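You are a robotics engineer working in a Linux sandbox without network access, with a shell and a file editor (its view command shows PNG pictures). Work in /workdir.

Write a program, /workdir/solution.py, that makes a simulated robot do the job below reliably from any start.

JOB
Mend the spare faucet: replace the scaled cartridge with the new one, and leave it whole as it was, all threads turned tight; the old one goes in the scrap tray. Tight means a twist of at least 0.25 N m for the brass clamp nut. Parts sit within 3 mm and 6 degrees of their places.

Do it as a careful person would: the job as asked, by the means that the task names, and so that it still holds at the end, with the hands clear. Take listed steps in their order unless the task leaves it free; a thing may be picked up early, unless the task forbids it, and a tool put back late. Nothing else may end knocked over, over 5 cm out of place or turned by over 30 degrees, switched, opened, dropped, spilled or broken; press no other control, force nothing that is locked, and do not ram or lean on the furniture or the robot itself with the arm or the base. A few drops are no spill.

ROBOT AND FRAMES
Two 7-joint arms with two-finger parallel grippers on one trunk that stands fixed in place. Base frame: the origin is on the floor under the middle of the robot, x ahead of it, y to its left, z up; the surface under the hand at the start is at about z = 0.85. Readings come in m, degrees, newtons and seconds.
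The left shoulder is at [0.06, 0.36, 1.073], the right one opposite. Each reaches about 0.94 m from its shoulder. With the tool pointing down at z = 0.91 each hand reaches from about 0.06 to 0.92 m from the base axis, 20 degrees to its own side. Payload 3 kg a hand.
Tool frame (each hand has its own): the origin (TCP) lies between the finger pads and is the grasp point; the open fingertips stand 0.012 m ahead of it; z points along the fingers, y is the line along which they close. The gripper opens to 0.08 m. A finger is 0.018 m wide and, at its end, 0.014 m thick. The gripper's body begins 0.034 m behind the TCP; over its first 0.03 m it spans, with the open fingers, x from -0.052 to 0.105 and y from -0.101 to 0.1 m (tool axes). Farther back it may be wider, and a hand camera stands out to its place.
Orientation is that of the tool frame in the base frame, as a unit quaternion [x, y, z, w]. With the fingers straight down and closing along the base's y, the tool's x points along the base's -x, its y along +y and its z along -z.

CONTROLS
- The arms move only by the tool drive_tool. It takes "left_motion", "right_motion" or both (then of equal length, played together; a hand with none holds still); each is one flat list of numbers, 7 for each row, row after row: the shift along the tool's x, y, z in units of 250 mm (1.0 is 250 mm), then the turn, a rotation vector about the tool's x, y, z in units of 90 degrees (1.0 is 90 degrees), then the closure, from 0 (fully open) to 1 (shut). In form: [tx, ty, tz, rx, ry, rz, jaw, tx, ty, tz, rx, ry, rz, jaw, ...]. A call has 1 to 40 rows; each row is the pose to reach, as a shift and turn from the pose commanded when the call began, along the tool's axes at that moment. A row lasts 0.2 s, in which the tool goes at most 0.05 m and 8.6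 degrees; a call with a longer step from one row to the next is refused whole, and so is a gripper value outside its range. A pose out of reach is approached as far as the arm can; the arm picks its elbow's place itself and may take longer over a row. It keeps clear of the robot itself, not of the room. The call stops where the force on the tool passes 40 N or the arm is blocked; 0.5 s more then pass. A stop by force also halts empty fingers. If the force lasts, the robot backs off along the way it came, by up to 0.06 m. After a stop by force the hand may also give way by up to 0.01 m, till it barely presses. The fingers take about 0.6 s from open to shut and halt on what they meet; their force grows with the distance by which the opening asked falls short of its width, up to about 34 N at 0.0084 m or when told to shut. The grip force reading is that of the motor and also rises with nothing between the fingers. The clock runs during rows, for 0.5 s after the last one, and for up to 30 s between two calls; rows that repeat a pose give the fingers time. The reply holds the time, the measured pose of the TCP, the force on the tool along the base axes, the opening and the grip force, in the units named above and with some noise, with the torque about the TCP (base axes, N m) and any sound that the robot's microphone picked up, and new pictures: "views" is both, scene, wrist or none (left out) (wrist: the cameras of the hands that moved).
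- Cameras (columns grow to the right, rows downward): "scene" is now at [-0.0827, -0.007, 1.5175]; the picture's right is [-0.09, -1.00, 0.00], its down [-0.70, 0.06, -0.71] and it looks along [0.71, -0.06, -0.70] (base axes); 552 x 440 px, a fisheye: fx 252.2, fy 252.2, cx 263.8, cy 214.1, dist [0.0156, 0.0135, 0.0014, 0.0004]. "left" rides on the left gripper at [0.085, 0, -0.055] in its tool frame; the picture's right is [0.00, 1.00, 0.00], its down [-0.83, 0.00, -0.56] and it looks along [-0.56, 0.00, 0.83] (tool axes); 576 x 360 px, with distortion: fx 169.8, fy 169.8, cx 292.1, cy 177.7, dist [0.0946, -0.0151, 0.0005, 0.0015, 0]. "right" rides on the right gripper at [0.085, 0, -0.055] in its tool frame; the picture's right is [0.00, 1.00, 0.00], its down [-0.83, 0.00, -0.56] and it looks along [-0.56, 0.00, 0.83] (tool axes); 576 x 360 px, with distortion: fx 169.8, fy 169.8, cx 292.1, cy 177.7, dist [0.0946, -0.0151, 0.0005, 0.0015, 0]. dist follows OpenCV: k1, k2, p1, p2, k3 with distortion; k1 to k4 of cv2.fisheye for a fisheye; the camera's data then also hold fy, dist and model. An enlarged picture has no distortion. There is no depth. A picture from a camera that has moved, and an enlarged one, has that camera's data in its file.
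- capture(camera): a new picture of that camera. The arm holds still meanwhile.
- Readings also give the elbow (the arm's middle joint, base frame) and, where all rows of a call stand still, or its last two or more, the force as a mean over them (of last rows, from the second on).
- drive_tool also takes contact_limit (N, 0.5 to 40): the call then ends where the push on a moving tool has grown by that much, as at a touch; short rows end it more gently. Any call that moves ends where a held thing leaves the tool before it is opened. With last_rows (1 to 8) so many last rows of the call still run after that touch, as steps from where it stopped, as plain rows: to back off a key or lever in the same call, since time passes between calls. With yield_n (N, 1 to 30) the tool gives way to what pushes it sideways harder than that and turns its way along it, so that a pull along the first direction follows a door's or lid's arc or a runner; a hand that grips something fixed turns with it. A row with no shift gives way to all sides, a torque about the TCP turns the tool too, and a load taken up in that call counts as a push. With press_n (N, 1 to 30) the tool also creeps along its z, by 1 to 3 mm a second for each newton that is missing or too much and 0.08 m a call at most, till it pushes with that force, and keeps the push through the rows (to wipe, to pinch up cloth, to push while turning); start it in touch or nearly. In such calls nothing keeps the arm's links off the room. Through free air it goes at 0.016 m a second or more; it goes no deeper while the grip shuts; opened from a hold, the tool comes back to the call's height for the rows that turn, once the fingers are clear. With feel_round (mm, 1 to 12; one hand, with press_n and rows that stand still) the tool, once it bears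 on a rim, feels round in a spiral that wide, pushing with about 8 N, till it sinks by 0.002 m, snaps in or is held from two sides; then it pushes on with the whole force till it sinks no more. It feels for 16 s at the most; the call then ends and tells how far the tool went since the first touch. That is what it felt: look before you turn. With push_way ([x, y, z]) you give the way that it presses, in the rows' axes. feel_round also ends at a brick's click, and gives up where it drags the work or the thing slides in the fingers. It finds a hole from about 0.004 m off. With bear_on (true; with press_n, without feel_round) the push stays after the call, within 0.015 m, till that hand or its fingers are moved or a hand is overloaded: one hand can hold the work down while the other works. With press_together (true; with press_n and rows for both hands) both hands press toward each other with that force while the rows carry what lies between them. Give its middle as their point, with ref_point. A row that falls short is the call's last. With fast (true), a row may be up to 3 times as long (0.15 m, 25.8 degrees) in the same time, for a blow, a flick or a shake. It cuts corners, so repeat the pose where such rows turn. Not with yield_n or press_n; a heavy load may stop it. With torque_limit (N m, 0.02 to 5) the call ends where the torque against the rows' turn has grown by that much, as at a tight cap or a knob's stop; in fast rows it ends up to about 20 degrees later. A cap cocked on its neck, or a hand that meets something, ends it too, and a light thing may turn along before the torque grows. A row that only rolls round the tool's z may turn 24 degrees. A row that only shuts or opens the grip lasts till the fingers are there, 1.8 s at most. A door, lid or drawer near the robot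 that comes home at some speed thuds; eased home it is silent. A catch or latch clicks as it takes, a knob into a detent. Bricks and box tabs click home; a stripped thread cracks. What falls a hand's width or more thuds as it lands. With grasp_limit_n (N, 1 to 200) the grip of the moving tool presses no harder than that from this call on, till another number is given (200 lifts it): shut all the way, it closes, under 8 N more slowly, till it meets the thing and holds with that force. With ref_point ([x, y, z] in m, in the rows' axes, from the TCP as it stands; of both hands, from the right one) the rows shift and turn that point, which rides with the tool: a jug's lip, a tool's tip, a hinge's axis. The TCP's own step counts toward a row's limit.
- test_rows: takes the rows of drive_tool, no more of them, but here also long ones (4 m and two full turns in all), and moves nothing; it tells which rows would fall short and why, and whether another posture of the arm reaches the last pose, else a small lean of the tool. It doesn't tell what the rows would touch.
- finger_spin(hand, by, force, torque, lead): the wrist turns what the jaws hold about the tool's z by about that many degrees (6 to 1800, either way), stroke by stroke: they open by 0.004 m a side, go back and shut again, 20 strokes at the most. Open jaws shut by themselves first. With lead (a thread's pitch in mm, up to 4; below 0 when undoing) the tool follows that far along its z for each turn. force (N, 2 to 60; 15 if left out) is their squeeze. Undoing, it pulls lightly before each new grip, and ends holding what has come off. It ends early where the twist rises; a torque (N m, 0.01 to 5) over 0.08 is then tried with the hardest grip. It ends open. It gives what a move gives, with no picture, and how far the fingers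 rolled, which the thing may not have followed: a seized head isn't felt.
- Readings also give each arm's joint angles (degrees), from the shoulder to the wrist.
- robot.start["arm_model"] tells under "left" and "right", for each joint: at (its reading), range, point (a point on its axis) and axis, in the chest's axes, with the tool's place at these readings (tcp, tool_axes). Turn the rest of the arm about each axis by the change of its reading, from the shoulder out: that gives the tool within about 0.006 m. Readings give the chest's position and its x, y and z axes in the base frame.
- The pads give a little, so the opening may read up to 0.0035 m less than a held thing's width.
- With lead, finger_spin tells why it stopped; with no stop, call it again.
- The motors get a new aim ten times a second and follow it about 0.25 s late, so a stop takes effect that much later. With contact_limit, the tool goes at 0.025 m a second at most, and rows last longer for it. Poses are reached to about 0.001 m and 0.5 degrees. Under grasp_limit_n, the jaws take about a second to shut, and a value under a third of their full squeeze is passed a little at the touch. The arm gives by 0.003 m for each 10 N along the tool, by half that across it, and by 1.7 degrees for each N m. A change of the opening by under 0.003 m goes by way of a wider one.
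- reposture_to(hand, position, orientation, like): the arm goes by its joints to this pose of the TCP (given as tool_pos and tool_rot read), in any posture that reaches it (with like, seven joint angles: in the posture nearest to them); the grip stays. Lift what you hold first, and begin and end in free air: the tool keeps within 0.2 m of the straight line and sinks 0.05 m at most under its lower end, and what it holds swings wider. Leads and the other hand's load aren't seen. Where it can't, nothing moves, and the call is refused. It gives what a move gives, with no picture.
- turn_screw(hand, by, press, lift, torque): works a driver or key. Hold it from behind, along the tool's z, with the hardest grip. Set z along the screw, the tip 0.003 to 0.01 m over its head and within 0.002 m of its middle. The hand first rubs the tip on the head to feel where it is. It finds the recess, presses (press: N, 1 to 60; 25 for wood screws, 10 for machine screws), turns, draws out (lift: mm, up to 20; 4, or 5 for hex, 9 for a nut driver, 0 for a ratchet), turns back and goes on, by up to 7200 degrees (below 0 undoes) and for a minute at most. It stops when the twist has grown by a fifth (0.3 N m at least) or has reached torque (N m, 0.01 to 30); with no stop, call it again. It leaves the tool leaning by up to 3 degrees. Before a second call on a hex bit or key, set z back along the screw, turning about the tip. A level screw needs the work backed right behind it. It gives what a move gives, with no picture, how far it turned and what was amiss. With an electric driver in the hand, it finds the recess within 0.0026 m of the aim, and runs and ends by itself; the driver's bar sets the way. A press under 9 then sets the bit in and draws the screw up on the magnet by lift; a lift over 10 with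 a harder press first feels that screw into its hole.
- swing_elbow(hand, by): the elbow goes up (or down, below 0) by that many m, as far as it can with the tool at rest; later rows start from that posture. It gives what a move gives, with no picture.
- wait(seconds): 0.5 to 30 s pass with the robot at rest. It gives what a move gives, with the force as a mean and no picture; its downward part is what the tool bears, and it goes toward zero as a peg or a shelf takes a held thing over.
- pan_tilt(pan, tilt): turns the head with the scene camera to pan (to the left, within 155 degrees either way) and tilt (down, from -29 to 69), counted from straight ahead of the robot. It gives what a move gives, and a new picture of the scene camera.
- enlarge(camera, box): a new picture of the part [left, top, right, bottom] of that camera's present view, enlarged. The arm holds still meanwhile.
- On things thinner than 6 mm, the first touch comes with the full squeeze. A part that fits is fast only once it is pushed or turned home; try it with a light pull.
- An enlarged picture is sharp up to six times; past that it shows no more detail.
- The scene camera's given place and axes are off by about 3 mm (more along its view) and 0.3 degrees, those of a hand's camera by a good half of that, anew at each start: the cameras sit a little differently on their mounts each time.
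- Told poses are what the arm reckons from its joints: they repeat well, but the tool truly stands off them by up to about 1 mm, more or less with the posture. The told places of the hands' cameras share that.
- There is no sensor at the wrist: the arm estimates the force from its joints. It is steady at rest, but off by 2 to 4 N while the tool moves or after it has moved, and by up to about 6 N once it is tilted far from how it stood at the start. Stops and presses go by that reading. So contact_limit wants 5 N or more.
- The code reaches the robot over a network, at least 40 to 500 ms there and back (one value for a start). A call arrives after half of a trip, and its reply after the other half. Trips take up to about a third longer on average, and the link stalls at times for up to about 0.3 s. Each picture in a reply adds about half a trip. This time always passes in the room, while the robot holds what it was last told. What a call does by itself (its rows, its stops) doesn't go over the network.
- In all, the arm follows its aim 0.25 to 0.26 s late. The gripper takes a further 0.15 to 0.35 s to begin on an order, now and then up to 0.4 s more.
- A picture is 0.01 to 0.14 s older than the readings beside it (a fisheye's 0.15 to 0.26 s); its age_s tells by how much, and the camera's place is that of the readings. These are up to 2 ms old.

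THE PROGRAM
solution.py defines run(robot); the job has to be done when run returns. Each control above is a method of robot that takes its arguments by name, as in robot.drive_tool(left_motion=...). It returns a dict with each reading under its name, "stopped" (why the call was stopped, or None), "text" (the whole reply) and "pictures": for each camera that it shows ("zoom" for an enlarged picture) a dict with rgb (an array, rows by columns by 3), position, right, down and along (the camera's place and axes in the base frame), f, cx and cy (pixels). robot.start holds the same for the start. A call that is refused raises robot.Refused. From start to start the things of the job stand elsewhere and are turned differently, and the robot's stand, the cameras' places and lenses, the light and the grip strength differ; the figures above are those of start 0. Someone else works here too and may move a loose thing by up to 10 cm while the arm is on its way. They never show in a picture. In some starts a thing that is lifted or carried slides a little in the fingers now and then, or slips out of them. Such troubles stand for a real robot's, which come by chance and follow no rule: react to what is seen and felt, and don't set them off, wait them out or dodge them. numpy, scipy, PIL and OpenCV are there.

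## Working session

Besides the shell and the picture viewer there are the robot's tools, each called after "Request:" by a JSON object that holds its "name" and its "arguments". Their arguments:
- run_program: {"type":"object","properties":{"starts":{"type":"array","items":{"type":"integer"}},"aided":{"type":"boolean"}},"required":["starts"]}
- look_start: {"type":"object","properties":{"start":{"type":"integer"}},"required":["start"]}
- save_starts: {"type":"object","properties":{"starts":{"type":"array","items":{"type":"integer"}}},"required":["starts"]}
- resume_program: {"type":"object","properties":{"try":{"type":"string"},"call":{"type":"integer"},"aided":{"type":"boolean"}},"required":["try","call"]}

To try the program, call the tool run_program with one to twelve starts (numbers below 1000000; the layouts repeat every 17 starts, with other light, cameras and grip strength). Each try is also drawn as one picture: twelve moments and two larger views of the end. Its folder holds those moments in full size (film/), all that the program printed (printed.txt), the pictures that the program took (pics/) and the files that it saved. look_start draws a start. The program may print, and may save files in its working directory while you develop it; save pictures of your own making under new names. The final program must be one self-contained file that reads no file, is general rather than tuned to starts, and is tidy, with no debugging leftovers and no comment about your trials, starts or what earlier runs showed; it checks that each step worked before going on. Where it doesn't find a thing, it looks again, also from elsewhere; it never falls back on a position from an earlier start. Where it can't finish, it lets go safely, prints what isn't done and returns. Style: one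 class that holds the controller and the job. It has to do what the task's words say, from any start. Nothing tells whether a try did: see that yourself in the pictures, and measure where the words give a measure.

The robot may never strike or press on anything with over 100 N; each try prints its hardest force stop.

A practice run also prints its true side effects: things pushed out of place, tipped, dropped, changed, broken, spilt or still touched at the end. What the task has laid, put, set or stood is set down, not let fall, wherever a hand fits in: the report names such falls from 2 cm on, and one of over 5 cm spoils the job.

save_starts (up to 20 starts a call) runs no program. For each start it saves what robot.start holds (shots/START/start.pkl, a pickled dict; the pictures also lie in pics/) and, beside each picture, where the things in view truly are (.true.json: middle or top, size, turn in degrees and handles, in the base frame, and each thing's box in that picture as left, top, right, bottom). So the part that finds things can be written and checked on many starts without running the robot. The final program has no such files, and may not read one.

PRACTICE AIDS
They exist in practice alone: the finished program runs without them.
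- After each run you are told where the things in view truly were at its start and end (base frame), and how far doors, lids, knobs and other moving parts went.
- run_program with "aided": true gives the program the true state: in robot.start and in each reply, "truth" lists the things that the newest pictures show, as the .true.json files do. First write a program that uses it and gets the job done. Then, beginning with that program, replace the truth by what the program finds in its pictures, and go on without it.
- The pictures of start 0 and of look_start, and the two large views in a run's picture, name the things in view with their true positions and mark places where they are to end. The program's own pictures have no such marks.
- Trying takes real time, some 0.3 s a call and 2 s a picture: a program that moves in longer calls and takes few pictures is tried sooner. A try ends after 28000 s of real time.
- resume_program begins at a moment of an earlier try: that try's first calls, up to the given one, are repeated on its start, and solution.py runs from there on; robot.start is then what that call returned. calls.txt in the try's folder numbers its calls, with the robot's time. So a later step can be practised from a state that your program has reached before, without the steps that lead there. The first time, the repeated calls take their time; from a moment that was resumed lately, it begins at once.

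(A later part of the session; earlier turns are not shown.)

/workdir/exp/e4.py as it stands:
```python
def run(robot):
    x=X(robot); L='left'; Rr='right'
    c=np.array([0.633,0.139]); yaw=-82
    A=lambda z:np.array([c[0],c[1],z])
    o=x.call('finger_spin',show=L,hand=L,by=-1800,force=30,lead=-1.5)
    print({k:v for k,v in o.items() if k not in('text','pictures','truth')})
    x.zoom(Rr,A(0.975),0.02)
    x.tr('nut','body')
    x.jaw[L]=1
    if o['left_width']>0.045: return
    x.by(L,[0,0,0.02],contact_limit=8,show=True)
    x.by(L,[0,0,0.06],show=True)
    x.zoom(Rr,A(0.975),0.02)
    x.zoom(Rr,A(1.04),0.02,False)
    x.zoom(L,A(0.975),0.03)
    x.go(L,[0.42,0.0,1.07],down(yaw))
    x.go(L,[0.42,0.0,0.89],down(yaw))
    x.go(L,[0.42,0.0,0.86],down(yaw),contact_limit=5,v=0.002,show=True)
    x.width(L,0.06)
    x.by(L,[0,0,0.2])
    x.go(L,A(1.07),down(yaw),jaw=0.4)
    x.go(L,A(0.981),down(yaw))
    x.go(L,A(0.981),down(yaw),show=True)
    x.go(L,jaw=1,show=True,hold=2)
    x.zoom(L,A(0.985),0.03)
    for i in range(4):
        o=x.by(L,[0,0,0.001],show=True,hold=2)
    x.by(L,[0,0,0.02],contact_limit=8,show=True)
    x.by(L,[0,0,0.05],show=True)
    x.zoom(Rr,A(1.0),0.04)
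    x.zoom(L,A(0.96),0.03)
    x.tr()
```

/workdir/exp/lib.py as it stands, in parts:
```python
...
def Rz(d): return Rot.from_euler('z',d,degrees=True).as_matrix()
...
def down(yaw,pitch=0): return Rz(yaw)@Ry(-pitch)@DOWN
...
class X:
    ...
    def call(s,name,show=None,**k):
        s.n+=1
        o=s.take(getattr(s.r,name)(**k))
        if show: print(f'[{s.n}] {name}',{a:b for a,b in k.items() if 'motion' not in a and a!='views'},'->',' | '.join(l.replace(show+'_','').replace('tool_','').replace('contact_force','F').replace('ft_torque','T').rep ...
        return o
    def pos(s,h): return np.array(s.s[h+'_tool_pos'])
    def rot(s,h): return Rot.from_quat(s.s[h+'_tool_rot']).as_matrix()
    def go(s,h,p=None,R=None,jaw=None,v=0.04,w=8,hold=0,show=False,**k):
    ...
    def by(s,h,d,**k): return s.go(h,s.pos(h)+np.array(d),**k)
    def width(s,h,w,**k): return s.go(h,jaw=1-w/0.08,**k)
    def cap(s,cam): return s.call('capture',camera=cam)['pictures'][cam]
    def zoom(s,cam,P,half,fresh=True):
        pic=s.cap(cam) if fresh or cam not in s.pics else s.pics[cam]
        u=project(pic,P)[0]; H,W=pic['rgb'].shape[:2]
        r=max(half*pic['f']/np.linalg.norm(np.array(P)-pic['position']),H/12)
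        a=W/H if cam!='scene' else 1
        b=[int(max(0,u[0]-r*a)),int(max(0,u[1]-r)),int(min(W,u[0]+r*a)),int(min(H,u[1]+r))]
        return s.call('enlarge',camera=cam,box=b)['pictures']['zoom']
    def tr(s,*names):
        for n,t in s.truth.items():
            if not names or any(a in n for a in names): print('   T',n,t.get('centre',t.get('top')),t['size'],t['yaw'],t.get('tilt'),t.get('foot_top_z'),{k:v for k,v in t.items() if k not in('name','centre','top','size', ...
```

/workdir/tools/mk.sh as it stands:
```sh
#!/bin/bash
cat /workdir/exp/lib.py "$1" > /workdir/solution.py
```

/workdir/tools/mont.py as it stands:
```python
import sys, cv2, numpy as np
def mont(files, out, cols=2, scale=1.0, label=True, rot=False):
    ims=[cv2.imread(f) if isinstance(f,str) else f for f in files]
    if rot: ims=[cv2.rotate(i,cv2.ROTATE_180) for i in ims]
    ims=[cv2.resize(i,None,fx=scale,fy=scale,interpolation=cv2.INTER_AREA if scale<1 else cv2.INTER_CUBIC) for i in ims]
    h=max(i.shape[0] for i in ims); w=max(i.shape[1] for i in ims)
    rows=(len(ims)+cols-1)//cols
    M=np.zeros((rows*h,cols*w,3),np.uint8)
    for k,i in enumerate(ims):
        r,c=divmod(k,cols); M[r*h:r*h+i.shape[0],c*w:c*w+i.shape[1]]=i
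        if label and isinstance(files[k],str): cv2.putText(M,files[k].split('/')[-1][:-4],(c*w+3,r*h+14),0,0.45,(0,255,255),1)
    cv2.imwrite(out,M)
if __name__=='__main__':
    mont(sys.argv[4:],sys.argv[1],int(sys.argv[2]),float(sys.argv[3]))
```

```bash
cd /workdir; head -8 runs/008_start14/printed.txt | cut -c1-1300; tail -3 runs/008_start14/calls.txt; python3 tools/mont.py v/a.png 2 1 runs/008_start14/pics/*zoom.png
```

```text
[1] finger_spin {'hand': 'left', 'by': -1800, 'force': 30, 'lead': -1.5} -> time_s: 258.5 | pos: [0.6295, 0.1412, 0.9874] | rot: [0.626, 0.78, 0.007, 0.002] | F: [0.7, 0.8, 1.1] | mean force: [0.98, 0.54, 0.94] | T: [-0.07, -0.14, 0.34] | width: 0.0628 | g: 0.0 | fingers rolled: -505.0 | strokes: 8 | STOP: None
{'stopped': None, 'time_s': 258.5, 'left_tool_pos': [0.6295, 0.1412, 0.9874], 'left_tool_rot': [0.626, 0.78, 0.007, 0.002], 'left_contact_force': [0.7, 0.8, 1.1], 'left_mean force': [0.98, 0.54, 0.94], 'left_ft_torque': [-0.07, -0.14, 0.34], 'left_width': 0.0628, 'left_gripper_force': 0.0, 'left_joint angles': [7.0, 15.8, 15.0, 111.2, -5.8, 53.3, -52.6], 'left_elbow': [0.2192, 0.3192, 1.355], 'right_tool_pos': [0.513, -0.0607, 1.0001], 'right_tool_rot': [-0.397, 0.687, 0.304, 0.527], 'right_contact_force': [-1.4, -2.7, -1.5], 'right_mean force': [-1.47, -2.76, -1.42], 'right_ft_torque': [0.44, -0.29, 0.06], 'right_width': 0.08, 'right_gripper_force': 0.0, 'right_joint angles': [47.6, -1.6, -21.1, 145.3, 133.0, 46.4, -153.9], 'right_elbow': [0.1279, -0.33, 1.3911], 'chest position': [0.0001, 0.0, 1.0732], 'chest axes': [[1.0, 0.0, 0.0], [0.0, 1.0, 0.0], [0.0, 0.0, 1.0]], 'head pan, tilt': [21.7, 44.0], 'fingers rolled': -505.0, 'strokes': 8}
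   T faucet body [0.639, 0.107, 0.907] [0.233, 0.14, 0.115] -76.0 0 [0.85, 0.965] {}
   T brass clamp nut [0.63, 0.142, 0.977] [0.041, 0.041, 0.029] -132.0 0 [0.962, 0.991] {}
69 258.5 s finger_spin
70 258.6 s capture
71 258.8 s enlarge
```

View /workdir/v/a.png

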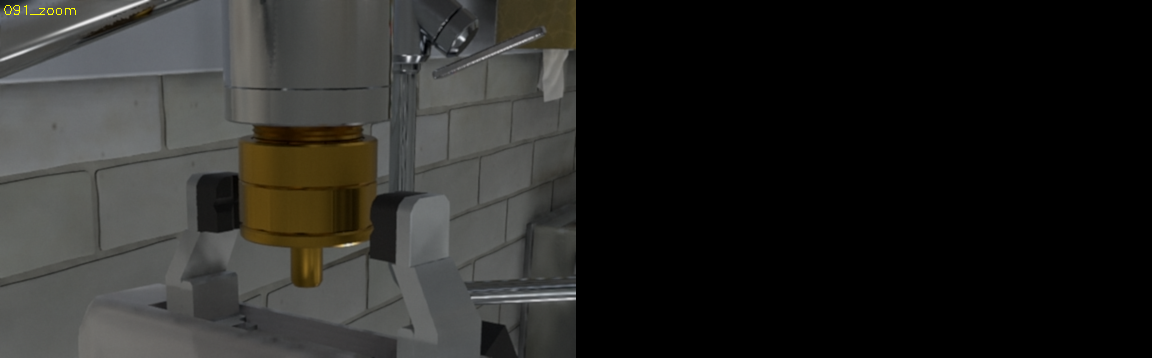

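```bash
cd /workdir; python3 - <<'E'
s=open('exp/e4.py').read()
a=s.index("    o=x.call('finger_spin'"); b=s.index("    x.by(L,[0,0,0.02]")
s=s[:a]+"    x.go(L,R=down(-10),jaw=0.25);x.go(L,R=down(yaw));x.go(L,A(0.985),down(yaw),show=True);x.go(L,jaw=1,show=True)\n"+s[b:]
s=s.replace("    x.by(L,[0,0,0.02],contact_limit=8,show=True)\n","    if x.by(L,[0,0,0.02],contact_limit=8,show=True)['stopped']: return\n")
open('exp/e5.py','w').write(s)
E
tools/mk.sh exp/e5.py
```

```text
(no output)
```

Request:
{"name": "resume_program", "arguments": {"try": "007_start14", "call": 68, "aided": true}}

```text
start 14: the program ran to its end; ended at 188 s after 5 calls; force stops 0; side effects: spare nut is still touched; picture: runs/009_start14/film.png
truly, at the start (base frame, m): faucet body middle [0.638, 0.103, 0.907], turned -82.0 degrees; cartridge middle [0.465, 0.066, 0.88], turned 143.0 degrees; chrome cover middle [0.633, 0.139, 0.975], turned -82.0 degrees; faucet lever middle [0.637, 0.108, 1.009], turned -82.0 degrees; spare scrap top [0.67, -0.19, 0.854], turned -90.0 degrees; scrap tray middle [0.67, -0.19, 0.865], turned -90.0 degrees; side plate middle [0.475, -0.23, 0.86], turned -90.0 degrees; faucet leaflet middle [0.854, -0.083, 0.983], turned -87.0 degrees
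truly, at the end (base frame, m): faucet body middle [0.638, 0.103, 0.907], turned -82.0 degrees; cartridge middle [0.465, 0.066, 0.88], turned 143.0 degrees; brass clamp nut middle [0.633, 0.14, 0.977], turned 79.0 degrees; chrome cover middle [0.44, 0.191, 0.873], turned -83.0 degrees; faucet lever middle [0.505, 0.301, 0.858], turned -82.0 degrees; scaled cartridge middle [0.633, 0.14, 0.977], turned -82.0 degrees; side plate middle [0.475, -0.23, 0.86], turned -90.0 degrees; spares pad middle [0.44, 0.18, 0.853], turned -90.0 degrees; scrap tray middle [0.67, -0.19, 0.865], turned -90.0 degrees; faucet leaflet middle [0.854, -0.083, 0.983], turned -87.0 degrees
[3] drive_tool {} -> time_s: 185.0 | pos: [0.6327, 0.1393, 0.985] | rot: [0.655, 0.755, 0.001, 0.0] | F: [-0.1, -1.6, 0.4] | T: [0.08, -0.22, 0.08] | width: 0.0603 | g: 0.1 | allow: [180.0, -180.0] | STOP: None
[4] drive_tool {} -> time_s: 186.7 | pos: [0.6328, 0.1392, 0.9852] | rot: [0.656, 0.755, -0.002, 0.0] | F: [-0.7, -2.2, 0.6] | mean force: [-0.41, -1.88, 0.66] | T: [0.07, -0.22, 0.09] | width: 0.0403 | g: 35.0 | allow: [180.0, -180.0] | STOP: None
[5] drive_tool {'contact_limit': 8} -> time_s: 187.8 | pos: [0.6328, 0.1392, 0.9852] | rot: [0.656, 0.755, -0.002, 0.0] | F: [-0.8, -2.2, 0.5] | T: [0.07, -0.16, 0.14] | width: 0.0403 | g: 35.4 | allow: [180.0, -180.0] | stopped in row 1 (left hand): the force on the tool changed by as much as was asked; the commanded pose now lies on the row's line, as far along as the tool got | STOP: stopped in row 1 (left hand): the force on the tool changed by as much as was asked; the commanded pose now lies on the row's line, as far along as the tool got
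```

```bash
cd /workdir; head -8 runs/009_start14/printed.txt | cut -c1-1300; tail -3 runs/009_start14/calls.txt; python3 tools/mont.py v/a.png 2 1 runs/009_start14/pics/*zoom.png
```

```text
[3] drive_tool {} -> time_s: 185.0 | pos: [0.6327, 0.1393, 0.985] | rot: [0.655, 0.755, 0.001, 0.0] | F: [-0.1, -1.6, 0.4] | T: [0.08, -0.22, 0.08] | width: 0.0603 | g: 0.1 | allow: [180.0, -180.0] | STOP: None
[4] drive_tool {} -> time_s: 186.7 | pos: [0.6328, 0.1392, 0.9852] | rot: [0.656, 0.755, -0.002, 0.0] | F: [-0.7, -2.2, 0.6] | mean force: [-0.41, -1.88, 0.66] | T: [0.07, -0.22, 0.09] | width: 0.0403 | g: 35.0 | allow: [180.0, -180.0] | STOP: None
[5] drive_tool {'contact_limit': 8} -> time_s: 187.8 | pos: [0.6328, 0.1392, 0.9852] | rot: [0.656, 0.755, -0.002, 0.0] | F: [-0.8, -2.2, 0.5] | T: [0.07, -0.16, 0.14] | width: 0.0403 | g: 35.4 | allow: [180.0, -180.0] | stopped in row 1 (left hand): the force on the tool changed by as much as was asked; the commanded pose now lies on the row's line, as far along as the tool got | STOP: stopped in row 1 (left hand): the force on the tool changed by as much as was asked; the commanded pose now lies on the row's line, as far along as the tool got
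71 185.0 s drive_tool
72 186.7 s drive_tool
73 187.8 s drive_tool[ WARN:0@0.009] global loadsave.cpp:275 findDecoder imread_('runs/009_start14/pics/*zoom.png'): can't open/read file: check file path/integrity
Traceback (most recent call last):
  File "/workdir/tools/mont.py", line 14, in <module>
    mont(sys.argv[4:],sys.argv[1],int(sys.argv[2]),float(sys.argv[3]))
    ~~~~^^^^^^^^^^^^^^^^^^^^^^^^^^^^^^^^^^^^^^^^^^^^^^^^^^^^^^^^^^^^^^
  File "/workdir/tools/mont.py", line 5, in mont
    ims=[cv2.resize(i,None,fx=scale,fy=scale,interpolation=cv2.INTER_AREA if scale<1 else cv2.INTER_CUBIC) for i in ims]
         ~~~~~~~~~~^^^^^^^^^^^^^^^^^^^^^^^^^^^^^^^^^^^^^^^^^^^^^^^^^^^^^^^^^^^^^^^^^^^^^^^^^^^^^^^^^^^^^^^
cv2.error: OpenCV(4.12.0) /io/opencv/modules/imgproc/src/resize.cpp:4208: error: (-215:Assertion failed) !ssize.empty() in function 'resize'
```

View /workdir/v/a.png

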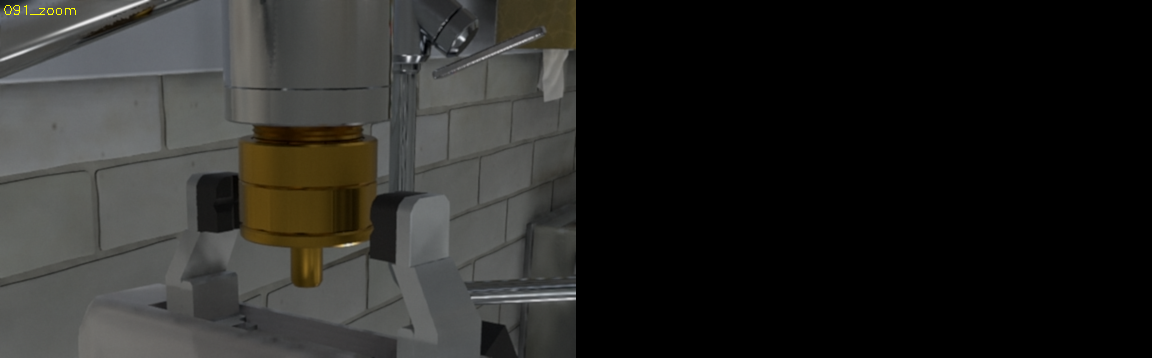

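```bash
cd /workdir; cat >> exp/lib.py <<'E'
class Y(X):
    """tracks the commanded pose"""
    def __init__(s,robot):
        super().__init__(robot); s.cmd={h:(s.pos(h),s.rot(h)) for h in('left','right')}
    def sync(s,h): s.cmd[h]=(s.pos(h),s.rot(h))
    def yaw(s,h):
        R=s.cmd[h][1]; y=np.degrees(np.arctan2(-R[1,0],-R[0,0])); j=s.s[h+'_joint angles'][6]
        return y+360*round((j-y)/360)
    def rows(s,h,poses,show=False,**k):
        k.setdefault('views','none')
        while poses:
            part,poses=poses[:40],poses[40:]
            p0,R0=s.cmd[h]; rows=[]; prev=np.zeros(3)
            for p,R,j in part:
                rv=Rot.from_matrix(R0.T@R).as_rotvec(degrees=True); n=np.linalg.norm(rv)
                if n>1e-6:
                    alt=rv*(n-360)/n
                    if np.linalg.norm(alt-prev)<np.linalg.norm(rv-prev): rv=alt
                prev=rv
                rows+=list(R0.T@(p-p0)/0.25)+list(rv/90)+[j]
            o=s.call('drive_tool',show=h if show else None,**{h+'_motion':[float(x) for x in rows]},**k)
            s.jaw[h]=part[-1][2]
            if o['stopped'] or 'press_n' in k or 'yield_n' in k:
                s.sync(h)
                if not show and o['stopped']: print(f'[{s.n}] stopped:',o['stopped'][:90])
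                if o['stopped']: return o
            else: s.cmd[h]=part[-1][:2]
        return o
    def seg(s,p0,R0,p,R,jaw,v=0.045,w=8.3):
        p=np.array(p,float); rv=Rot.from_matrix(R0.T@R).as_rotvec()
        n=int(max(1,np.ceil(np.linalg.norm(p-p0)/v),np.ceil(np.degrees(np.linalg.norm(rv))/w)))
        return [(p0+(p-p0)*i/n,R0@Rot.from_rotvec(rv*i/n).as_matrix(),jaw) for i in range(1,n+1)]
    def go(s,h,p=None,R=None,jaw=None,v=0.045,w=8.3,hold=0,**k):
        p0,R0=s.cmd[h]; jaw=s.jaw[h] if jaw is None else jaw
        ps=s.seg(p0,R0,p0 if p is None else p,R0 if R is None else R,jaw,v,w)
        return s.rows(h,ps+[ps[-1]]*hold,**k)
    def path(s,h,pts,jaw=None,v=0.045,**k):
        p0,R0=s.cmd[h]; jaw=s.jaw[h] if jaw is None else jaw; ps=[]
        for p,R in pts:
            ps+=s.seg(p0,R0,p,R0 if R is None else R,jaw,v); p0,R0=ps[-1][:2]
        return s.rows(h,ps,**k)
    def by(s,h,d,**k): return s.go(h,s.cmd[h][0]+np.array(d),**k)
    def roll(s,h,deg,dz=0,step=23,pre=0,hold=0,**k):
        p0,R0=s.cmd[h]; n=int(np.ceil(abs(deg)/step))
        ps=[(p0-R0[:,2]*(pre+dz*i/n),R0@Rz(-deg*i/n),s.jaw[h]) for i in range(1,n+1)]
        return s.rows(h,ps+[ps[-1]]*hold,**k)
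E
cat > exp/e6.py <<'E'
def run(robot):
    x=Y(robot); L='left'; Rr='right'
    c=np.array(x.truth['chrome cover']['centre']); yaw=x.truth['faucet lever']['yaw']
    A=lambda z:np.array([c[0],c[1],z])
    t=np.array(x.truth['spare scrap']['top'])
    x.go(Rr,[c[0]-0.1,c[1]-0.2,1.0],down(60,75))
    def off(z,w,spot,zl,yw=yaw):
        x.path(L,[(A(1.07),down(yaw)),(A(z),None)],jaw=1-w/.08)
        x.go(L,jaw=1,show=True)
        x.by(L,[0,0,0.015],v=0.005)
        put(spot,zl,w,yw)
    def put(spot,zl,w,yw):
        x.path(L,[(A(1.05),None),([*spot,1.05],down(yw)),([*spot,zl+0.008],None)])
        x.by(L,[0,0,-0.014],contact_limit=5,v=0.003,show=True)
        x.width(L,w)
        x.go(L,[*spot,1.07])
    off(1.012,0.06,t[:2]+[-0.30,0.2],0.87,-90)
    off(0.98,0.075,t[:2]+[-0.22,0.37],0.879)
    x.path(L,[(A(1.07),down(yaw)),(A(0.978),None)],jaw=0.3)
    z=0.978
    for k in range(7):
        x.roll(L,-205-x.yaw(L),show=True)
        x.go(L,A(z),down(-205),show=True)
        x.go(L,jaw=1,show=True)
        for q in range(3):
            o=x.roll(L,90,dz=0.0015/4,pre=0.0012 if q==0 else 0,show=True)
        print(o['left_joint angles'])
        z+=0.0015*0.75
        x.cap(L); x.tr('nut','body')
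        if k>=3:
            o=x.by(L,[0,0,0.012],contact_limit=8,v=0.002,show=True)
            if not o['stopped']: break
        x.width(L,0.056)
    else: return
    x.by(L,[0,0,0.05])
    x.zoom(Rr,A(0.975),0.02)
    x.zoom(Rr,A(1.03),0.02,False)
    x.roll(L,yaw-x.yaw(L))
    x.zoom(L,A(0.975),0.03)
    put(t[:2]+[-0.21,0.17],0.87,0.06,0)
    x.path(L,[(A(1.07),down(yaw)),(A(0.981),None)],jaw=0.4)
    x.go(L,jaw=1,show=True)
    x.zoom(L,A(0.985),0.03)
    for i in range(4):
        o=x.by(L,[0,0,0.001],show=True,hold=2)
    if x.by(L,[0,0,0.02],contact_limit=8,show=True)['stopped']: return
    x.by(L,[0,0,0.05],show=True)
    x.zoom(Rr,A(1.0),0.04)
    x.zoom(L,A(0.96),0.03)
    x.tr()
E
tools/mk.sh exp/e6.py
```

```text
(no output)
```

Request:
{"name": "run_program", "arguments": {"starts": [14,6,3], "aided": true}}

```text
start 14: the program ran to its end; ended at 99 s after 73 calls; force stops 1, the hardest at 58 N; side effects: spare worn is still touched; picture: runs/010_start14/film.png
truly, at the start (base frame, m): faucet body middle [0.638, 0.103, 0.907], turned -82.0 degrees; cartridge middle [0.465, 0.066, 0.88], turned 143.0 degrees; chrome cover middle [0.633, 0.139, 0.975], turned -82.0 degrees; faucet lever middle [0.637, 0.108, 1.009], turned -82.0 degrees; spare scrap top [0.67, -0.19, 0.854], turned -90.0 degrees; scrap tray middle [0.67, -0.19, 0.865], turned -90.0 degrees; side plate middle [0.475, -0.23, 0.86], turned -90.0 degrees; faucet leaflet middle [0.854, -0.083, 0.983], turned -87.0 degrees
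truly, at the end (base frame, m): faucet body middle [0.638, 0.103, 0.907], turned -82.0 degrees; cartridge middle [0.465, 0.066, 0.88], turned 143.0 degrees; brass clamp nut middle [0.461, -0.033, 0.864], turned -149.0 degrees; chrome cover middle [0.451, 0.182, 0.873], turned -82.0 degrees; faucet lever middle [0.37, -0.021, 0.866], turned -91.0 degrees; scaled cartridge middle [0.633, 0.139, 1.051], turned -82.0 degrees; side plate middle [0.475, -0.23, 0.86], turned -90.0 degrees; scrap tray middle [0.67, -0.19, 0.865], turned -90.0 degrees; spares pad middle [0.44, 0.18, 0.853], turned -90.0 degrees; faucet leaflet middle [0.854, -0.083, 0.983], turned -87.0 degrees
: [0.2, 0.0, 1.5] | mean force: [0.3, -0.13, 1.59] | T: [-0.09, -0.08, 0.05] | width: 0.0239 | g: 35.2 | allow: [180.0, -180.0] | stops so far: 1, the hardest at 58 N | STOP: None
[65] drive_tool {} -> time_s: 93.3 | pos: [0.6317, 0.141, 0.9834] | rot: [0.653, 0.757, 0.001, -0.001] | F: [0.0, -0.6, 1.2] | mean force: [0.12, -0.53, 1.42] | T: [-0.08, -0.16, 0.01] | width: 0.0239 | g: 35.0 | allow: [180.0, -180.0] | stops so far: 1, the hardest at 58 N | STOP: None
[66] drive_tool {} -> time_s: 94.5 | pos: [0.6319, 0.1411, 0.9844] | rot: [0.653, 0.757, 0.001, -0.001] | F: [0.3, -0.6, 0.6] | mean force: [0.07, -0.67, 0.69] | T: [-0.12, -0.14, 0.01] | width: 0.0239 | g: 35.2 | allow: [180.0, -180.0] | stops so far: 1, the hardest at 58 N | STOP: None
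[67] drive_tool {} -> time_s: 95.7 | pos: [0.6318, 0.1411, 0.9851] | rot: [0.653, 0.757, 0.001, -0.001] | F: [0.0, -0.5, 1.0] | mean force: [0.03, -0.61, 0.84] | T: [-0.2, -0.15, 0.03] | width: 0.0239 | g: 35.3 | allow: [180.0, -180.0] | stops so far: 1, the hardest at 58 N | STOP: None
[68] drive_tool {'contact_limit': 8} -> time_s: 97.1 | pos: [0.6315, 0.1412, 1.0055] | rot: [0.653, 0.757, 0.001, -0.001] | F: [-0.2, 0.5, -0.2] | T: [-0.01, -0.04, 0.03] | width: 0.0239 | g: 34.7 | allow: [150.0, -180.0] | stops so far: 1, the hardest at 58 N | STOP: None
[69] drive_tool {} -> time_s: 98.1 | pos: [0.6322, 0.1406, 1.0562] | rot: [0.653, 0.757, 0.001, -0.001] | F: [-1.1, -0.6, 0.2] | T: [0.13, -0.26, 0.05] | width: 0.0239 | g: 35.5 | allow: [150.0, -180.0] | stops so far: 1, the hardest at 58 N | STOP: None
   T faucet body [0.638, 0.103, 0.907] [0.233, 0.14, 0.115] -82.0 0 [0.85, 0.965] {}
   T cartridge [0.465, 0.066, 0.88] [0.025, 0.025, 0.06] 143.0 0 [0.85, 0.91] {}
   T chrome cover [0.451, 0.182, 0.873] [0.049, 0.049, 0.035] -82.0 0 [0.856, 0.891] {}
   T faucet lever [0.37, -0.021, 0.866] [0.098, 0.036, 0.033] -91.0 0 [0.85, 0.883] {}
   T spare scrap [0.67, -0.19, 0.854] [0.144, 0.104] -90.0 None None {}
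   T scrap tray [0.67, -0.19, 0.865] [0.15, 0.11, 0.03] -90.0 0 [0.85, 0.88] {}
   T side plate [0.475, -0.23, 0.86] [0.2, 0.197, 0.02] -90.0 0 [0.85, 0.87] {}
   T faucet leaflet [0.854, -0.083, 0.983] [0.42, 0.193, 0.265] -87.0 0 [0.85, 1.115] {}
   T spares pad [0.44, 0.18, 0.853] [0.12, 0.12, 0.006] -90.0 0 [0.85, 0.856] {}
   T brass clamp nut [0.461, -0.033, 0.864] [0.041, 0.041, 0.029] -149.0 0 [0.85, 0.879] {}
   T scaled cartridge [0.633, 0.139, 1.052] [0.025, 0.025, 0.06] -82.0 1 [1.021, 1.082] {}

start 6: the program ran to its end; ended at 101 s after 73 calls; force stops 2, the hardest at 55 N; side effects: spare nut is still touched; picture: runs/010_start6/film.png
truly, at the start (base frame, m): faucet body middle [0.691, 0.143, 0.907], turned -78.0 degrees; cartridge middle [0.552, 0.045, 0.88], turned -61.0 degrees; chrome cover middle [0.684, 0.179, 0.975], turned -78.0 degrees; faucet lever middle [0.69, 0.149, 1.009], turned -78.0 degrees; spare scrap top [0.72, -0.19, 0.854], turned -90.0 degrees; scrap tray middle [0.72, -0.19, 0.865], turned -90.0 degrees; side plate middle [0.525, -0.23, 0.86], turned -90.0 degrees; spares pad middle [0.49, 0.18, 0.853], turned -90.0 degrees; faucet leaflet middle [0.958, -0.026, 0.983], turned -86.0 degrees
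truly, at the end (base frame, m): faucet body middle [0.691, 0.143, 0.907], turned -78.0 degrees; cartridge middle [0.552, 0.045, 0.88], turned -61.0 degrees; brass clamp nut middle [0.683, 0.18, 1.069], turned 148.0 degrees; chrome cover middle [0.501, 0.181, 0.873], turned -78.0 degrees; faucet lever middle [0.431, -0.075, 0.861], turned -103.0 degrees; scaled cartridge middle [0.684, 0.179, 0.977], turned -80.0 degrees; side plate middle [0.525, -0.23, 0.86], turned -90.0 degrees; scrap tray middle [0.72, -0.19, 0.865], turned -90.0 degrees; spares pad middle [0.49, 0.18, 0.853], turned -90.0 degrees; faucet leaflet middle [0.958, -0.026, 0.983], turned -86.0 degrees
: [6.6, -0.9, -0.4] | mean force: [6.42, -0.66, -0.48] | T: [0.13, 0.31, 0.09] | width: 0.0401 | g: 28.1 | allow: [180.0, -190.0] | stops so far: 2, the hardest at 55 N | STOP: None
[65] drive_tool {} -> time_s: 95.5 | pos: [0.6806, 0.1828, 0.9831] | rot: [0.623, 0.783, 0.003, -0.001] | F: [6.5, -1.0, -0.5] | mean force: [6.42, -0.95, -0.4] | T: [0.16, 0.34, 0.07] | width: 0.0401 | g: 27.6 | allow: [180.0, -190.0] | stops so far: 2, the hardest at 55 N | STOP: None
[66] drive_tool {} -> time_s: 96.7 | pos: [0.6807, 0.1827, 0.9843] | rot: [0.623, 0.783, 0.003, -0.002] | F: [5.9, -1.5, 0.1] | mean force: [5.48, -1.32, -0.26] | T: [0.05, 0.34, 0.11] | width: 0.0399 | g: 28.6 | allow: [180.0, -190.0] | stops so far: 2, the hardest at 55 N | STOP: None
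[67] drive_tool {} -> time_s: 97.8 | pos: [0.6807, 0.1828, 0.9861] | rot: [0.623, 0.783, 0.002, -0.002] | F: [1.6, -0.4, -0.1] | mean force: [2.22, 0.3, -0.06] | T: [-0.22, 0.3, 0.2] | width: 0.0399 | g: 28.1 | allow: [180.0, -190.0] | stops so far: 2, the hardest at 55 N | STOP: None
[68] drive_tool {'contact_limit': 8} -> time_s: 99.2 | pos: [0.6805, 0.1818, 1.0058] | rot: [0.623, 0.782, 0.003, -0.001] | F: [1.0, -1.2, 0.3] | T: [0.14, 0.28, -0.09] | width: 0.0399 | g: 27.9 | allow: [180.0, -190.0] | stops so far: 2, the hardest at 55 N | STOP: None
[69] drive_tool {} -> time_s: 100.2 | pos: [0.68, 0.1817, 1.0559] | rot: [0.623, 0.783, 0.002, -0.002] | F: [-0.7, -1.8, 0.2] | T: [-0.03, -0.01, 0.12] | width: 0.0399 | g: 27.7 | allow: [150.0, -180.0] | stops so far: 2, the hardest at 55 N | STOP: None
   T faucet body [0.691, 0.143, 0.907] [0.233, 0.14, 0.115] -78.0 0 [0.85, 0.965] {}
   T cartridge [0.552, 0.045, 0.88] [0.025, 0.025, 0.06] -61.0 0 [0.85, 0.91] {}
   T chrome cover [0.501, 0.181, 0.873] [0.049, 0.049, 0.035] -78.0 0 [0.856, 0.891] {}
   T faucet lever [0.431, -0.075, 0.861] [0.098, 0.036, 0.033] -103.0 21 [0.826, 0.895] {}
   T spare scrap [0.72, -0.19, 0.854] [0.144, 0.104] -90.0 None None {}
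   T scrap tray [0.72, -0.19, 0.865] [0.15, 0.11, 0.03] -90.0 0 [0.85, 0.88] {}
   T side plate [0.525, -0.23, 0.86] [0.2, 0.197, 0.02] -90.0 0 [0.85, 0.87] {}
   T spares pad [0.49, 0.18, 0.853] [0.12, 0.12, 0.006] -90.0 0 [0.85, 0.856] {}
   T faucet leaflet [0.958, -0.026, 0.983] [0.42, 0.193, 0.265] -86.0 0 [0.85, 1.115] {}
   T brass clamp nut [0.683, 0.18, 1.069] [0.041, 0.041, 0.029] 148.0 22 [1.045, 1.093] {}
   T scaled cartridge [0.684, 0.179, 0.977] [0.025, 0.025, 0.06] -80.0 0 [0.947, 1.007] {}

start 3: the program ran to its end; ended at 132 s after 82 calls; force stops 2, the hardest at 56 N; side effects: spare worn is still touched; picture: runs/010_start3/film.png
truly, at the start (base frame, m): faucet body middle [0.654, 0.175, 0.907], turned -96.0 degrees; cartridge middle [0.524, 0.14, 0.88], turned -133.0 degrees; chrome cover middle [0.658, 0.211, 0.975], turned -96.0 degrees; faucet lever middle [0.655, 0.18, 1.009], turned -96.0 degrees; spare scrap top [0.67, -0.14, 0.854], turned -90.0 degrees; side plate middle [0.475, -0.18, 0.86], turned -90.0 degrees; scrap tray middle [0.67, -0.14, 0.865], turned -90.0 degrees; spares pad middle [0.44, 0.23, 0.853], turned -90.0 degrees
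truly, at the end (base frame, m): faucet body middle [0.654, 0.174, 0.907], turned -96.0 degrees; cartridge middle [0.524, 0.14, 0.88], turned -133.0 degrees; brass clamp nut middle [0.469, 0.04, 0.864], turned 89.0 degrees; chrome cover middle [0.451, 0.23, 0.873], turned -96.0 degrees; faucet lever middle [0.369, 0.028, 0.866], turned -90.0 degrees; scaled cartridge middle [0.657, 0.211, 1.051], turned -96.0 degrees; spare scrap top [0.67, -0.14, 0.854], turned -90.0 degrees; scrap tray middle [0.67, -0.14, 0.865], turned -90.0 degrees; side plate middle [0.475, -0.18, 0.86], turned -90.0 degrees; faucet leaflet middle [0.857, 0.044, 0.983], turned -88.0 degrees; spares pad middle [0.44, 0.23, 0.853], turned -90.0 degrees
.672, 0.001, 0.0] | F: [1.0, 0.3, -0.1] | mean force: [0.85, 0.0, 0.14] | T: [0.0, 0.05, 0.01] | width: 0.0241 | g: 28.0 | allow: [130.0, -210.0] | stops so far: 2, the hardest at 56 N | STOP: None
[74] drive_tool {} -> time_s: 124.2 | pos: [0.657, 0.2125, 0.9827] | rot: [0.741, 0.672, 0.001, 0.0] | F: [1.3, -0.9, -0.6] | mean force: [1.08, -0.59, -0.87] | T: [0.16, 0.06, 0.0] | width: 0.0241 | g: 28.3 | allow: [130.0, -210.0] | stops so far: 2, the hardest at 56 N | STOP: None
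[75] drive_tool {} -> time_s: 125.7 | pos: [0.6571, 0.2124, 0.9838] | rot: [0.741, 0.672, 0.001, 0.0] | F: [1.3, -0.4, -0.8] | mean force: [1.15, -0.61, -0.9] | T: [0.09, 0.05, 0.01] | width: 0.0241 | g: 28.5 | allow: [130.0, -210.0] | stops so far: 2, the hardest at 56 N | STOP: None
[76] drive_tool {} -> time_s: 127.0 | pos: [0.6571, 0.2124, 0.9846] | rot: [0.741, 0.672, 0.001, 0.0] | F: [1.8, -0.9, -1.2] | mean force: [1.73, -0.95, -1.18] | T: [0.17, 0.09, 0.03] | width: 0.0241 | g: 28.0 | allow: [130.0, -210.0] | stops so far: 2, the hardest at 56 N | STOP: None
[77] drive_tool {'contact_limit': 8} -> time_s: 128.6 | pos: [0.657, 0.2122, 1.0049] | rot: [0.741, 0.672, 0.001, 0.0] | F: [0.4, 2.6, -1.0] | T: [-0.07, -0.06, 0.05] | width: 0.0241 | g: 28.4 | allow: [130.0, -200.0] | stops so far: 2, the hardest at 56 N | STOP: None
[78] drive_tool {} -> time_s: 129.9 | pos: [0.6575, 0.2127, 1.0549] | rot: [0.741, 0.672, 0.001, 0.0] | F: [-1.5, 1.1, -0.2] | T: [-0.06, -0.23, 0.04] | width: 0.0241 | g: 28.2 | allow: [130.0, -200.0] | stops so far: 2, the hardest at 56 N | STOP: None
   T faucet body [0.654, 0.174, 0.907] [0.233, 0.14, 0.115] -96.0 0 [0.85, 0.965] {}
   T cartridge [0.524, 0.14, 0.88] [0.025, 0.025, 0.06] -133.0 0 [0.85, 0.91] {}
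   T chrome cover [0.451, 0.23, 0.873] [0.049, 0.049, 0.035] -96.0 0 [0.856, 0.891] {}
   T faucet lever [0.369, 0.028, 0.866] [0.098, 0.036, 0.033] -90.0 0 [0.85, 0.883] {}
   T spare scrap [0.67, -0.14, 0.854] [0.144, 0.104] -90.0 None None {}
   T side plate [0.475, -0.18, 0.86] [0.2, 0.197, 0.02] -90.0 0 [0.85, 0.87] {}
   T scrap tray [0.67, -0.14, 0.865] [0.15, 0.11, 0.03] -90.0 0 [0.85, 0.88] {}
   T spares pad [0.44, 0.23, 0.853] [0.12, 0.12, 0.006] -90.0 0 [0.85, 0.856] {}
   T faucet leaflet [0.857, 0.044, 0.983] [0.42, 0.193, 0.265] -88.0 0 [0.85, 1.115] {}
   T brass clamp nut [0.469, 0.04, 0.864] [0.041, 0.041, 0.029] 89.0 0 [0.85, 0.879] {}
   T scaled cartridge [0.657, 0.211, 1.051] [0.025, 0.025, 0.06] -96.0 0 [1.021, 1.081] {}
```

```bash
cd /workdir; ls runs
```

```text
002_start0
004_start14
005_start14
006_start14
007_start14
008_start14
009_start14
010_start14
010_start3
010_start6
```

```bash
cd /workdir; f(){ sed -E 's/ \| stops so far: [^|]*//; s/\| mean force: [^|]*//; s/drive_tool //; s/time_s/t/; s/\| rot: [^|]*//; s/\| STOP: None//; s/\| stopped in row[^|]*\|/|/' $1 | cut -c1-$2; }; f runs/010_start14/printed.txt 260 | head -48; echo; grep -i -E "stopped|heard" runs/010_start6/printed.txt | f - 420; echo; f runs/010_start3/printed.txt 330 | grep -E "stopped|heard|T brass"
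```

```text
[3] {} -> t: 7.5 | pos: [0.6328, 0.1394, 1.0121] | F: [-1.1, -0.8, 1.1] | T: [0.08, 0.06, 0.28] | width: 0.0355 | g: 34.9 | allow: [150.0, -180.0] 
[6] {'contact_limit': 5} -> t: 13.4 | pos: [0.3707, 0.0096, 0.871] | F: [1.0, 0.3, 0.4] | T: [0.11, -0.15, 0.16] | width: 0.0355 | g: 34.6 | allow: [210.0, -160.0] | STOP: stopped in row 5 (left hand): the force on the tool changed by as much as was asked; the
[10] {} -> t: 20.6 | pos: [0.6331, 0.1377, 0.9807] | F: [0.9, -0.6, 0.4] | T: [0.09, -0.09, 0.17] | width: 0.0489 | g: 34.9 | allow: [180.0, -180.0] 
[13] {'contact_limit': 5} -> t: 26.4 | pos: [0.4507, 0.1803, 0.8795] | F: [1.0, 1.8, 3.1] | T: [-0.07, 0.02, 0.13] | width: 0.0489 | g: 34.9 | allow: [150.0, -170.0] | STOP: stopped in row 5 (left hand): the force on the tool changed by as much as was asked; t
[17] {} -> t: 33.3 | pos: [0.6326, 0.139, 0.9787] | F: [0.4, 0.6, 1.4] | T: [-0.1, -0.2, -0.01] | width: 0.0559 | g: 0.0 | allow: [30.0, -310.0] 
[18] {} -> t: 34.1 | pos: [0.6327, 0.1394, 0.9788] | F: [0.8, 0.5, 1.4] | T: [-0.13, -0.18, -0.02] | width: 0.0559 | g: 0.1 | allow: [30.0, -310.0] 
[19] {} -> t: 35.8 | pos: [0.6326, 0.1392, 0.9789] | F: [1.3, 0.3, 1.5] | T: [-0.27, -0.39, 0.02] | width: 0.0412 | g: 35.0 | allow: [30.0, -310.0] 
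[20] {} -> t: 37.2 | pos: [0.6328, 0.1388, 0.9794] | F: [0.9, 0.0, -0.3] | T: [0.02, -0.29, 0.03] | width: 0.0412 | g: 34.9 | allow: [120.0, -220.0] 
[21] {} -> t: 38.6 | pos: [0.6329, 0.1388, 0.9797] | F: [-1.4, 0.4, 2.7] | T: [-0.06, -0.4, 0.03] | width: 0.0412 | g: 34.6 | allow: [210.0, -130.0] 
[22] {} -> t: 40.1 | pos: [0.6328, 0.1392, 0.9804] | F: [-0.3, -0.4, -0.7] | T: [0.19, 0.1, 0.15] | width: 0.0412 | g: 34.5 | allow: [300.0, -40.0] 
[26.8, 16.8, -6.0, 110.3, 1.9, 53.2, 85.0]
   T faucet body [0.638, 0.103, 0.907] [0.233, 0.14, 0.115] -82.0 0 [0.85, 0.965] {}
   T brass clamp nut [0.633, 0.139, 0.973] [0.041, 0.041, 0.029] -172.0 0 [0.959, 0.988] {}
[25] {} -> t: 44.7 | pos: [0.633, 0.1396, 0.981] | F: [0.8, 0.0, 0.6] | T: [0.07, -0.16, 0.18] | width: 0.0561 | g: 0.1 | allow: [30.0, -310.0] 
[26] {} -> t: 45.5 | pos: [0.6326, 0.1394, 0.98] | F: [0.4, 0.2, 0.7] | T: [0.01, -0.07, 0.13] | width: 0.0561 | g: 0.1 | allow: [30.0, -310.0] 
[27] {} -> t: 47.5 | pos: [0.6325, 0.1393, 0.98] | F: [1.3, 0.2, 0.3] | T: [-0.3, -0.19, 0.08] | width: 0.0412 | g: 34.9 | allow: [30.0, -310.0] 
[28] {} -> t: 49.0 | pos: [0.6326, 0.1389, 0.9803] | F: [3.1, -0.3, -2.5] | T: [-0.06, -0.16, 0.12] | width: 0.0412 | g: 34.9 | allow: [120.0, -220.0] 
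[29] {} -> t: 50.4 | pos: [0.633, 0.1389, 0.9808] | F: [3.6, -3.6, -2.6] | T: [0.06, 0.21, 0.1] | width: 0.0412 | g: 34.6 | allow: [210.0, -130.0] 
[30] {} -> t: 51.8 | pos: [0.6328, 0.1393, 0.9812] | F: [0.5, -1.2, -2.6] | T: [0.17, 0.15, -0.05] | width: 0.0412 | g: 35.2 | allow: [300.0, -40.0] 
[26.8, 16.7, -6.1, 110.2, 1.8, 53.3, 85.3]
   T faucet body [0.638, 0.103, 0.907] [0.233, 0.14, 0.115] -82.0 0 [0.85, 0.965] {}
   T brass clamp nut [0.633, 0.139, 0.975] [0.041, 0.041, 0.029] 98.0 0 [0.96, 0.989] {}
[33] {} -> t: 56.1 | pos: [0.6327, 0.1396, 0.9825] | F: [0.9, 0.6, 1.1] | T: [-0.05, 0.04, 0.1] | width: 0.0561 | g: 0.0 | allow: [30.0, -310.0] 
[34] {} -> t: 56.9 | pos: [0.6323, 0.1395, 0.9814] | F: [1.1, 0.6, 1.0] | T: [0.06, 0.04, 0.15] | width: 0.0561 | g: 0.0 | allow: [30.0, -310.0] 
[35] {} -> t: 58.6 | pos: [0.6322, 0.1393, 0.9814] | F: [0.7, 0.4, 0.7] | T: [0.11, 0.02, 0.2] | width: 0.0412 | g: 35.0 | allow: [30.0, -310.0] 
[36] {} -> t: 60.0 | pos: [0.6326, 0.1387, 0.9818] | F: [4.3, -3.6, -2.7] | T: [0.21, 0.08, 0.04] | width: 0.0412 | g: 34.9 | allow: [120.0, -220.0] 
[37] {} -> t: 61.4 | pos: [0.6332, 0.1389, 0.9821] | F: [2.2, -1.6, -3.0] | T: [-0.06, 0.13, 0.13] | width: 0.0412 | g: 35.0 | allow: [210.0, -130.0] 
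[38] {} -> t: 62.8 | pos: [0.6328, 0.1396, 0.9826] | F: [-0.4, -0.9, -2.3] | T: [0.47, -0.08, 0.32] | width: 0.0412 | g: 35.7 | allow: [300.0, -40.0] 
[27.0, 16.6, -6.3, 110.2, 2.0, 53.4, 84.9]
   T faucet body [0.638, 0.103, 0.907] [0.233, 0.14, 0.115] -82.0 0 [0.85, 0.965] {}
   T brass clamp nut [0.633, 0.139, 0.976] [0.041, 0.041, 0.029] 8.0 0 [0.961, 0.99] {}
[41] {} -> t: 67.2 | pos: [0.6327, 0.1393, 0.9842] | F: [1.7, 0.6, 1.5] | T: [-0.05, 0.21, 0.15] | width: 0.0561 | g: 0.0 | allow: [30.0, -310.0] 
[42] {} -> t: 67.9 | pos: [0.6328, 0.1394, 0.9829] | F: [1.5, 0.3, 1.4] | T: [0.03, 0.19, 0.06] | width: 0.0561 | g: 0.1 | allow: [30.0, -310.0] 
[43] {} -> t: 69.3 | pos: [0.6327, 0.1393, 0.9828] | F: [1.0, 0.0, 1.4] | T: [0.03, 0.08, 0.07] | width: 0.0412 | g: 34.7 | allow: [30.0, -310.0] 
[44] {} -> t: 70.7 | pos: [0.6327, 0.1393, 0.9832] | F: [-0.5, -0.3, -2.0] | T: [0.19, -0.05, 0.19] | width: 0.0412 | g: 35.1 | allow: [120.0, -220.0] 
[45] {} -> t: 72.1 | pos: [0.6328, 0.139, 0.9833] | F: [1.4, -1.4, -1.8] | T: [0.29, -0.03, 0.21] | width: 0.0412 | g: 34.8 | allow: [210.0, -130.0] 
[46] {} -> t: 73.5 | pos: [0.633, 0.1394, 0.9849] | F: [0.4, -0.3, 0.6] | T: [0.03, 0.12, -0.05] | width: 0.0412 | g: 35.2 | allow: [300.0, -40.0] 
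[27.0, 16.3, -6.3, 110.2, 2.1, 53.4, 85.0]
   T faucet body [0.638, 0.103, 0.907] [0.233, 0.14, 0.115] -82.0 0 [0.85, 0.965] {}
   T brass clamp nut [0.633, 0.14, 0.978] [0.041, 0.041, 0.029] -82.0 1 [0.963, 0.993] {}
[48] {'contact_limit': 8} -> t: 75.6 | pos: [0.6328, 0.1395, 0.9967] | F: [0.4, 0.0, -0.4] | T: [0.0, -0.04, 0.17] | width: 0.0412 | g: 35.3 | allow: [300.0, -40.0] 
[56] stopped: stopped in row 14 (right hand): the force on the tool passed its limit at 58 N (the readin
[57] {'contact_limit': 5} -> t: 83.8 | pos: [0.4612, -0.0247, 1.0199] | F: [0.1, 0.1, 0.5] | T: [-0.09, -0.26, 0.12] | width: 0.0412 | g: 35.0 | allow: [250.0, -70.0]| STOP: stopped in row 2 (left hand): the force on the tool changed by as much as was asked (h
[61] {} -> t: 90.7 | pos: [0.6316, 0.141, 0.9816] | F: [0.4, 0.0, 1.9] | T: [-0.05, -0.1, 0.03] | width: 0.0239 | g: 35.4 | allow: [180.0, -180.0]
[64] {} -> t: 92.1 | pos: [0.6316, 0.1411, 0.9825] | F: [0.2, 0.0, 1.5] | T: [-0.09, -0.08, 0.05] | width: 0.0239 | g: 35.2 | allow: [180.0, -180.0]
[65] {} -> t: 93.3 | pos: [0.6317, 0.141, 0.9834] | F: [0.0, -0.6, 1.2] | T: [-0.08, -0.16, 0.01] | width: 0.0239 | g: 35.0 | allow: [180.0, -180.0]
[66] {} -> t: 94.5 | pos: [0.6319, 0.1411, 0.9844] | F: [0.3, -0.6, 0.6] | T: [-0.12, -0.14, 0.01] | width: 0.0239 | g: 35.2 | allow: [180.0, -180.0]
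[67] {} -> t: 95.7 | pos: [0.6318, 0.1411, 0.9851] | F: [0.0, -0.5, 1.0] | T: [-0.2, -0.15, 0.03] | width: 0.0239 | g: 35.3 | allow: [180.0, -180.0]

[5] stopped: stopped in row 12 (left hand): the force on the tool passed its limit at 55 N (the reading
[6] {'contact_limit': 5} -> t: 12.4 | pos: [0.4234, 0.0044, 0.9605] | F: [0.6, -1.3, -0.7] | T: [0.08, 0.28, 0.12] | width: 0.0355 | g: 27.9 | allow: [160.0, -160.0]| STOP: stopped in row 3 (left hand): the force on the tool changed by as much as was asked (hand on the other arm); the commanded pose now lies on the row's line, as far along as the tool got
[10] {} -> t: 19.2 | pos: [0.6846, 0.1786, 0.9808] | F: [-0.7, -1.6, 0.7] | T: [0.14, -0.07, 0.09] | width: 0.0489 | g: 28.3 | allow: [180.0, -190.0] | heard: pop
[13] {'contact_limit': 5} -> t: 24.9 | pos: [0.5011, 0.18, 0.8798] | F: [0.1, -1.1, 2.8] | T: [0.07, -0.02, 0.01] | width: 0.0489 | g: 27.9 | allow: [160.0, -170.0]| STOP: stopped in row 5 (left hand): the force on the tool changed by as much as was asked; the commanded pose now lies on the row's line, as far along as the tool got
[56] stopped: stopped in row 14 (right hand): the force on the tool passed its limit at 42 N (the readin
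[57] {'contact_limit': 5} -> t: 82.2 | pos: [0.5111, -0.0239, 1.0085] | F: [1.2, -0.1, 2.7] | T: [-0.05, 0.26, 0.24] | width: 0.0407 | g: 26.2 | allow: [10.0, -40.0]| STOP: stopped in row 3 (left hand): the force on the tool changed by as much as was asked; the commanded pose now lies on the row's line, as far along as the tool got

[5] stopped: stopped in row 13 (left hand): the force on the tool passed its limit at 40 N (the reading
[13] {'contact_limit': 5} -> t: 29.8 | pos: [0.4512, 0.2296, 0.8784] | F: [-1.3, 0.8, 1.7] | T: [-0.06, -0.15, 0.05] | width: 0.049 | g: 28.2 | allow: [130.0, -190.0]| STOP: stopped in row 5 (left hand): the force on the tool changed by as much as was asked; the commanded pose now lies on the row's line, as far along as the tool
   T brass clamp nut [0.658, 0.211, 0.973] [0.041, 0.041, 0.029] 174.0 0 [0.959, 0.988] {}
   T brass clamp nut [0.657, 0.211, 0.975] [0.041, 0.041, 0.029] 83.0 0 [0.96, 0.989] {}
   T brass clamp nut [0.657, 0.211, 0.976] [0.041, 0.041, 0.029] -8.0 0 [0.961, 0.99] {}
   T brass clamp nut [0.657, 0.211, 0.977] [0.041, 0.041, 0.029] -98.0 0 [0.962, 0.991] {}
[48] {'contact_limit': 8} -> t: 86.2 | pos: [0.6572, 0.2114, 0.9828] | F: [-1.6, 0.2, -1.2] | T: [0.01, 0.02, 0.08] | width: 0.04 | g: 27.7 | allow: [320.0, -40.0]| STOP: stopped in row 4 (left hand): the force on the tool changed by as much as was asked; the commanded pose now lies on the row's line, as far along as the tool go
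   T brass clamp nut [0.658, 0.211, 0.979] [0.041, 0.041, 0.029] 171.0 0 [0.964, 0.994] {}
[65] stopped: stopped in row 16 (left hand): the force on the tool passed its limit at 56 N (the reading
[66] {'contact_limit': 5} -> t: 112.4 | pos: [0.4628, 0.0268, 1.0243] | F: [0.9, 0.8, 0.8] | T: [-0.03, 0.01, 0.05] | width: 0.04 | g: 27.7 | allow: [240.0, -80.0]| STOP: stopped in row 3 (left hand): the force on the tool changed by as much as was asked (hand on the other arm); the commanded pose now lies on the row's line, as 
   T brass clamp nut [0.469, 0.04, 0.864] [0.041, 0.041, 0.029] 89.0 0 [0.85, 0.879] {}
```

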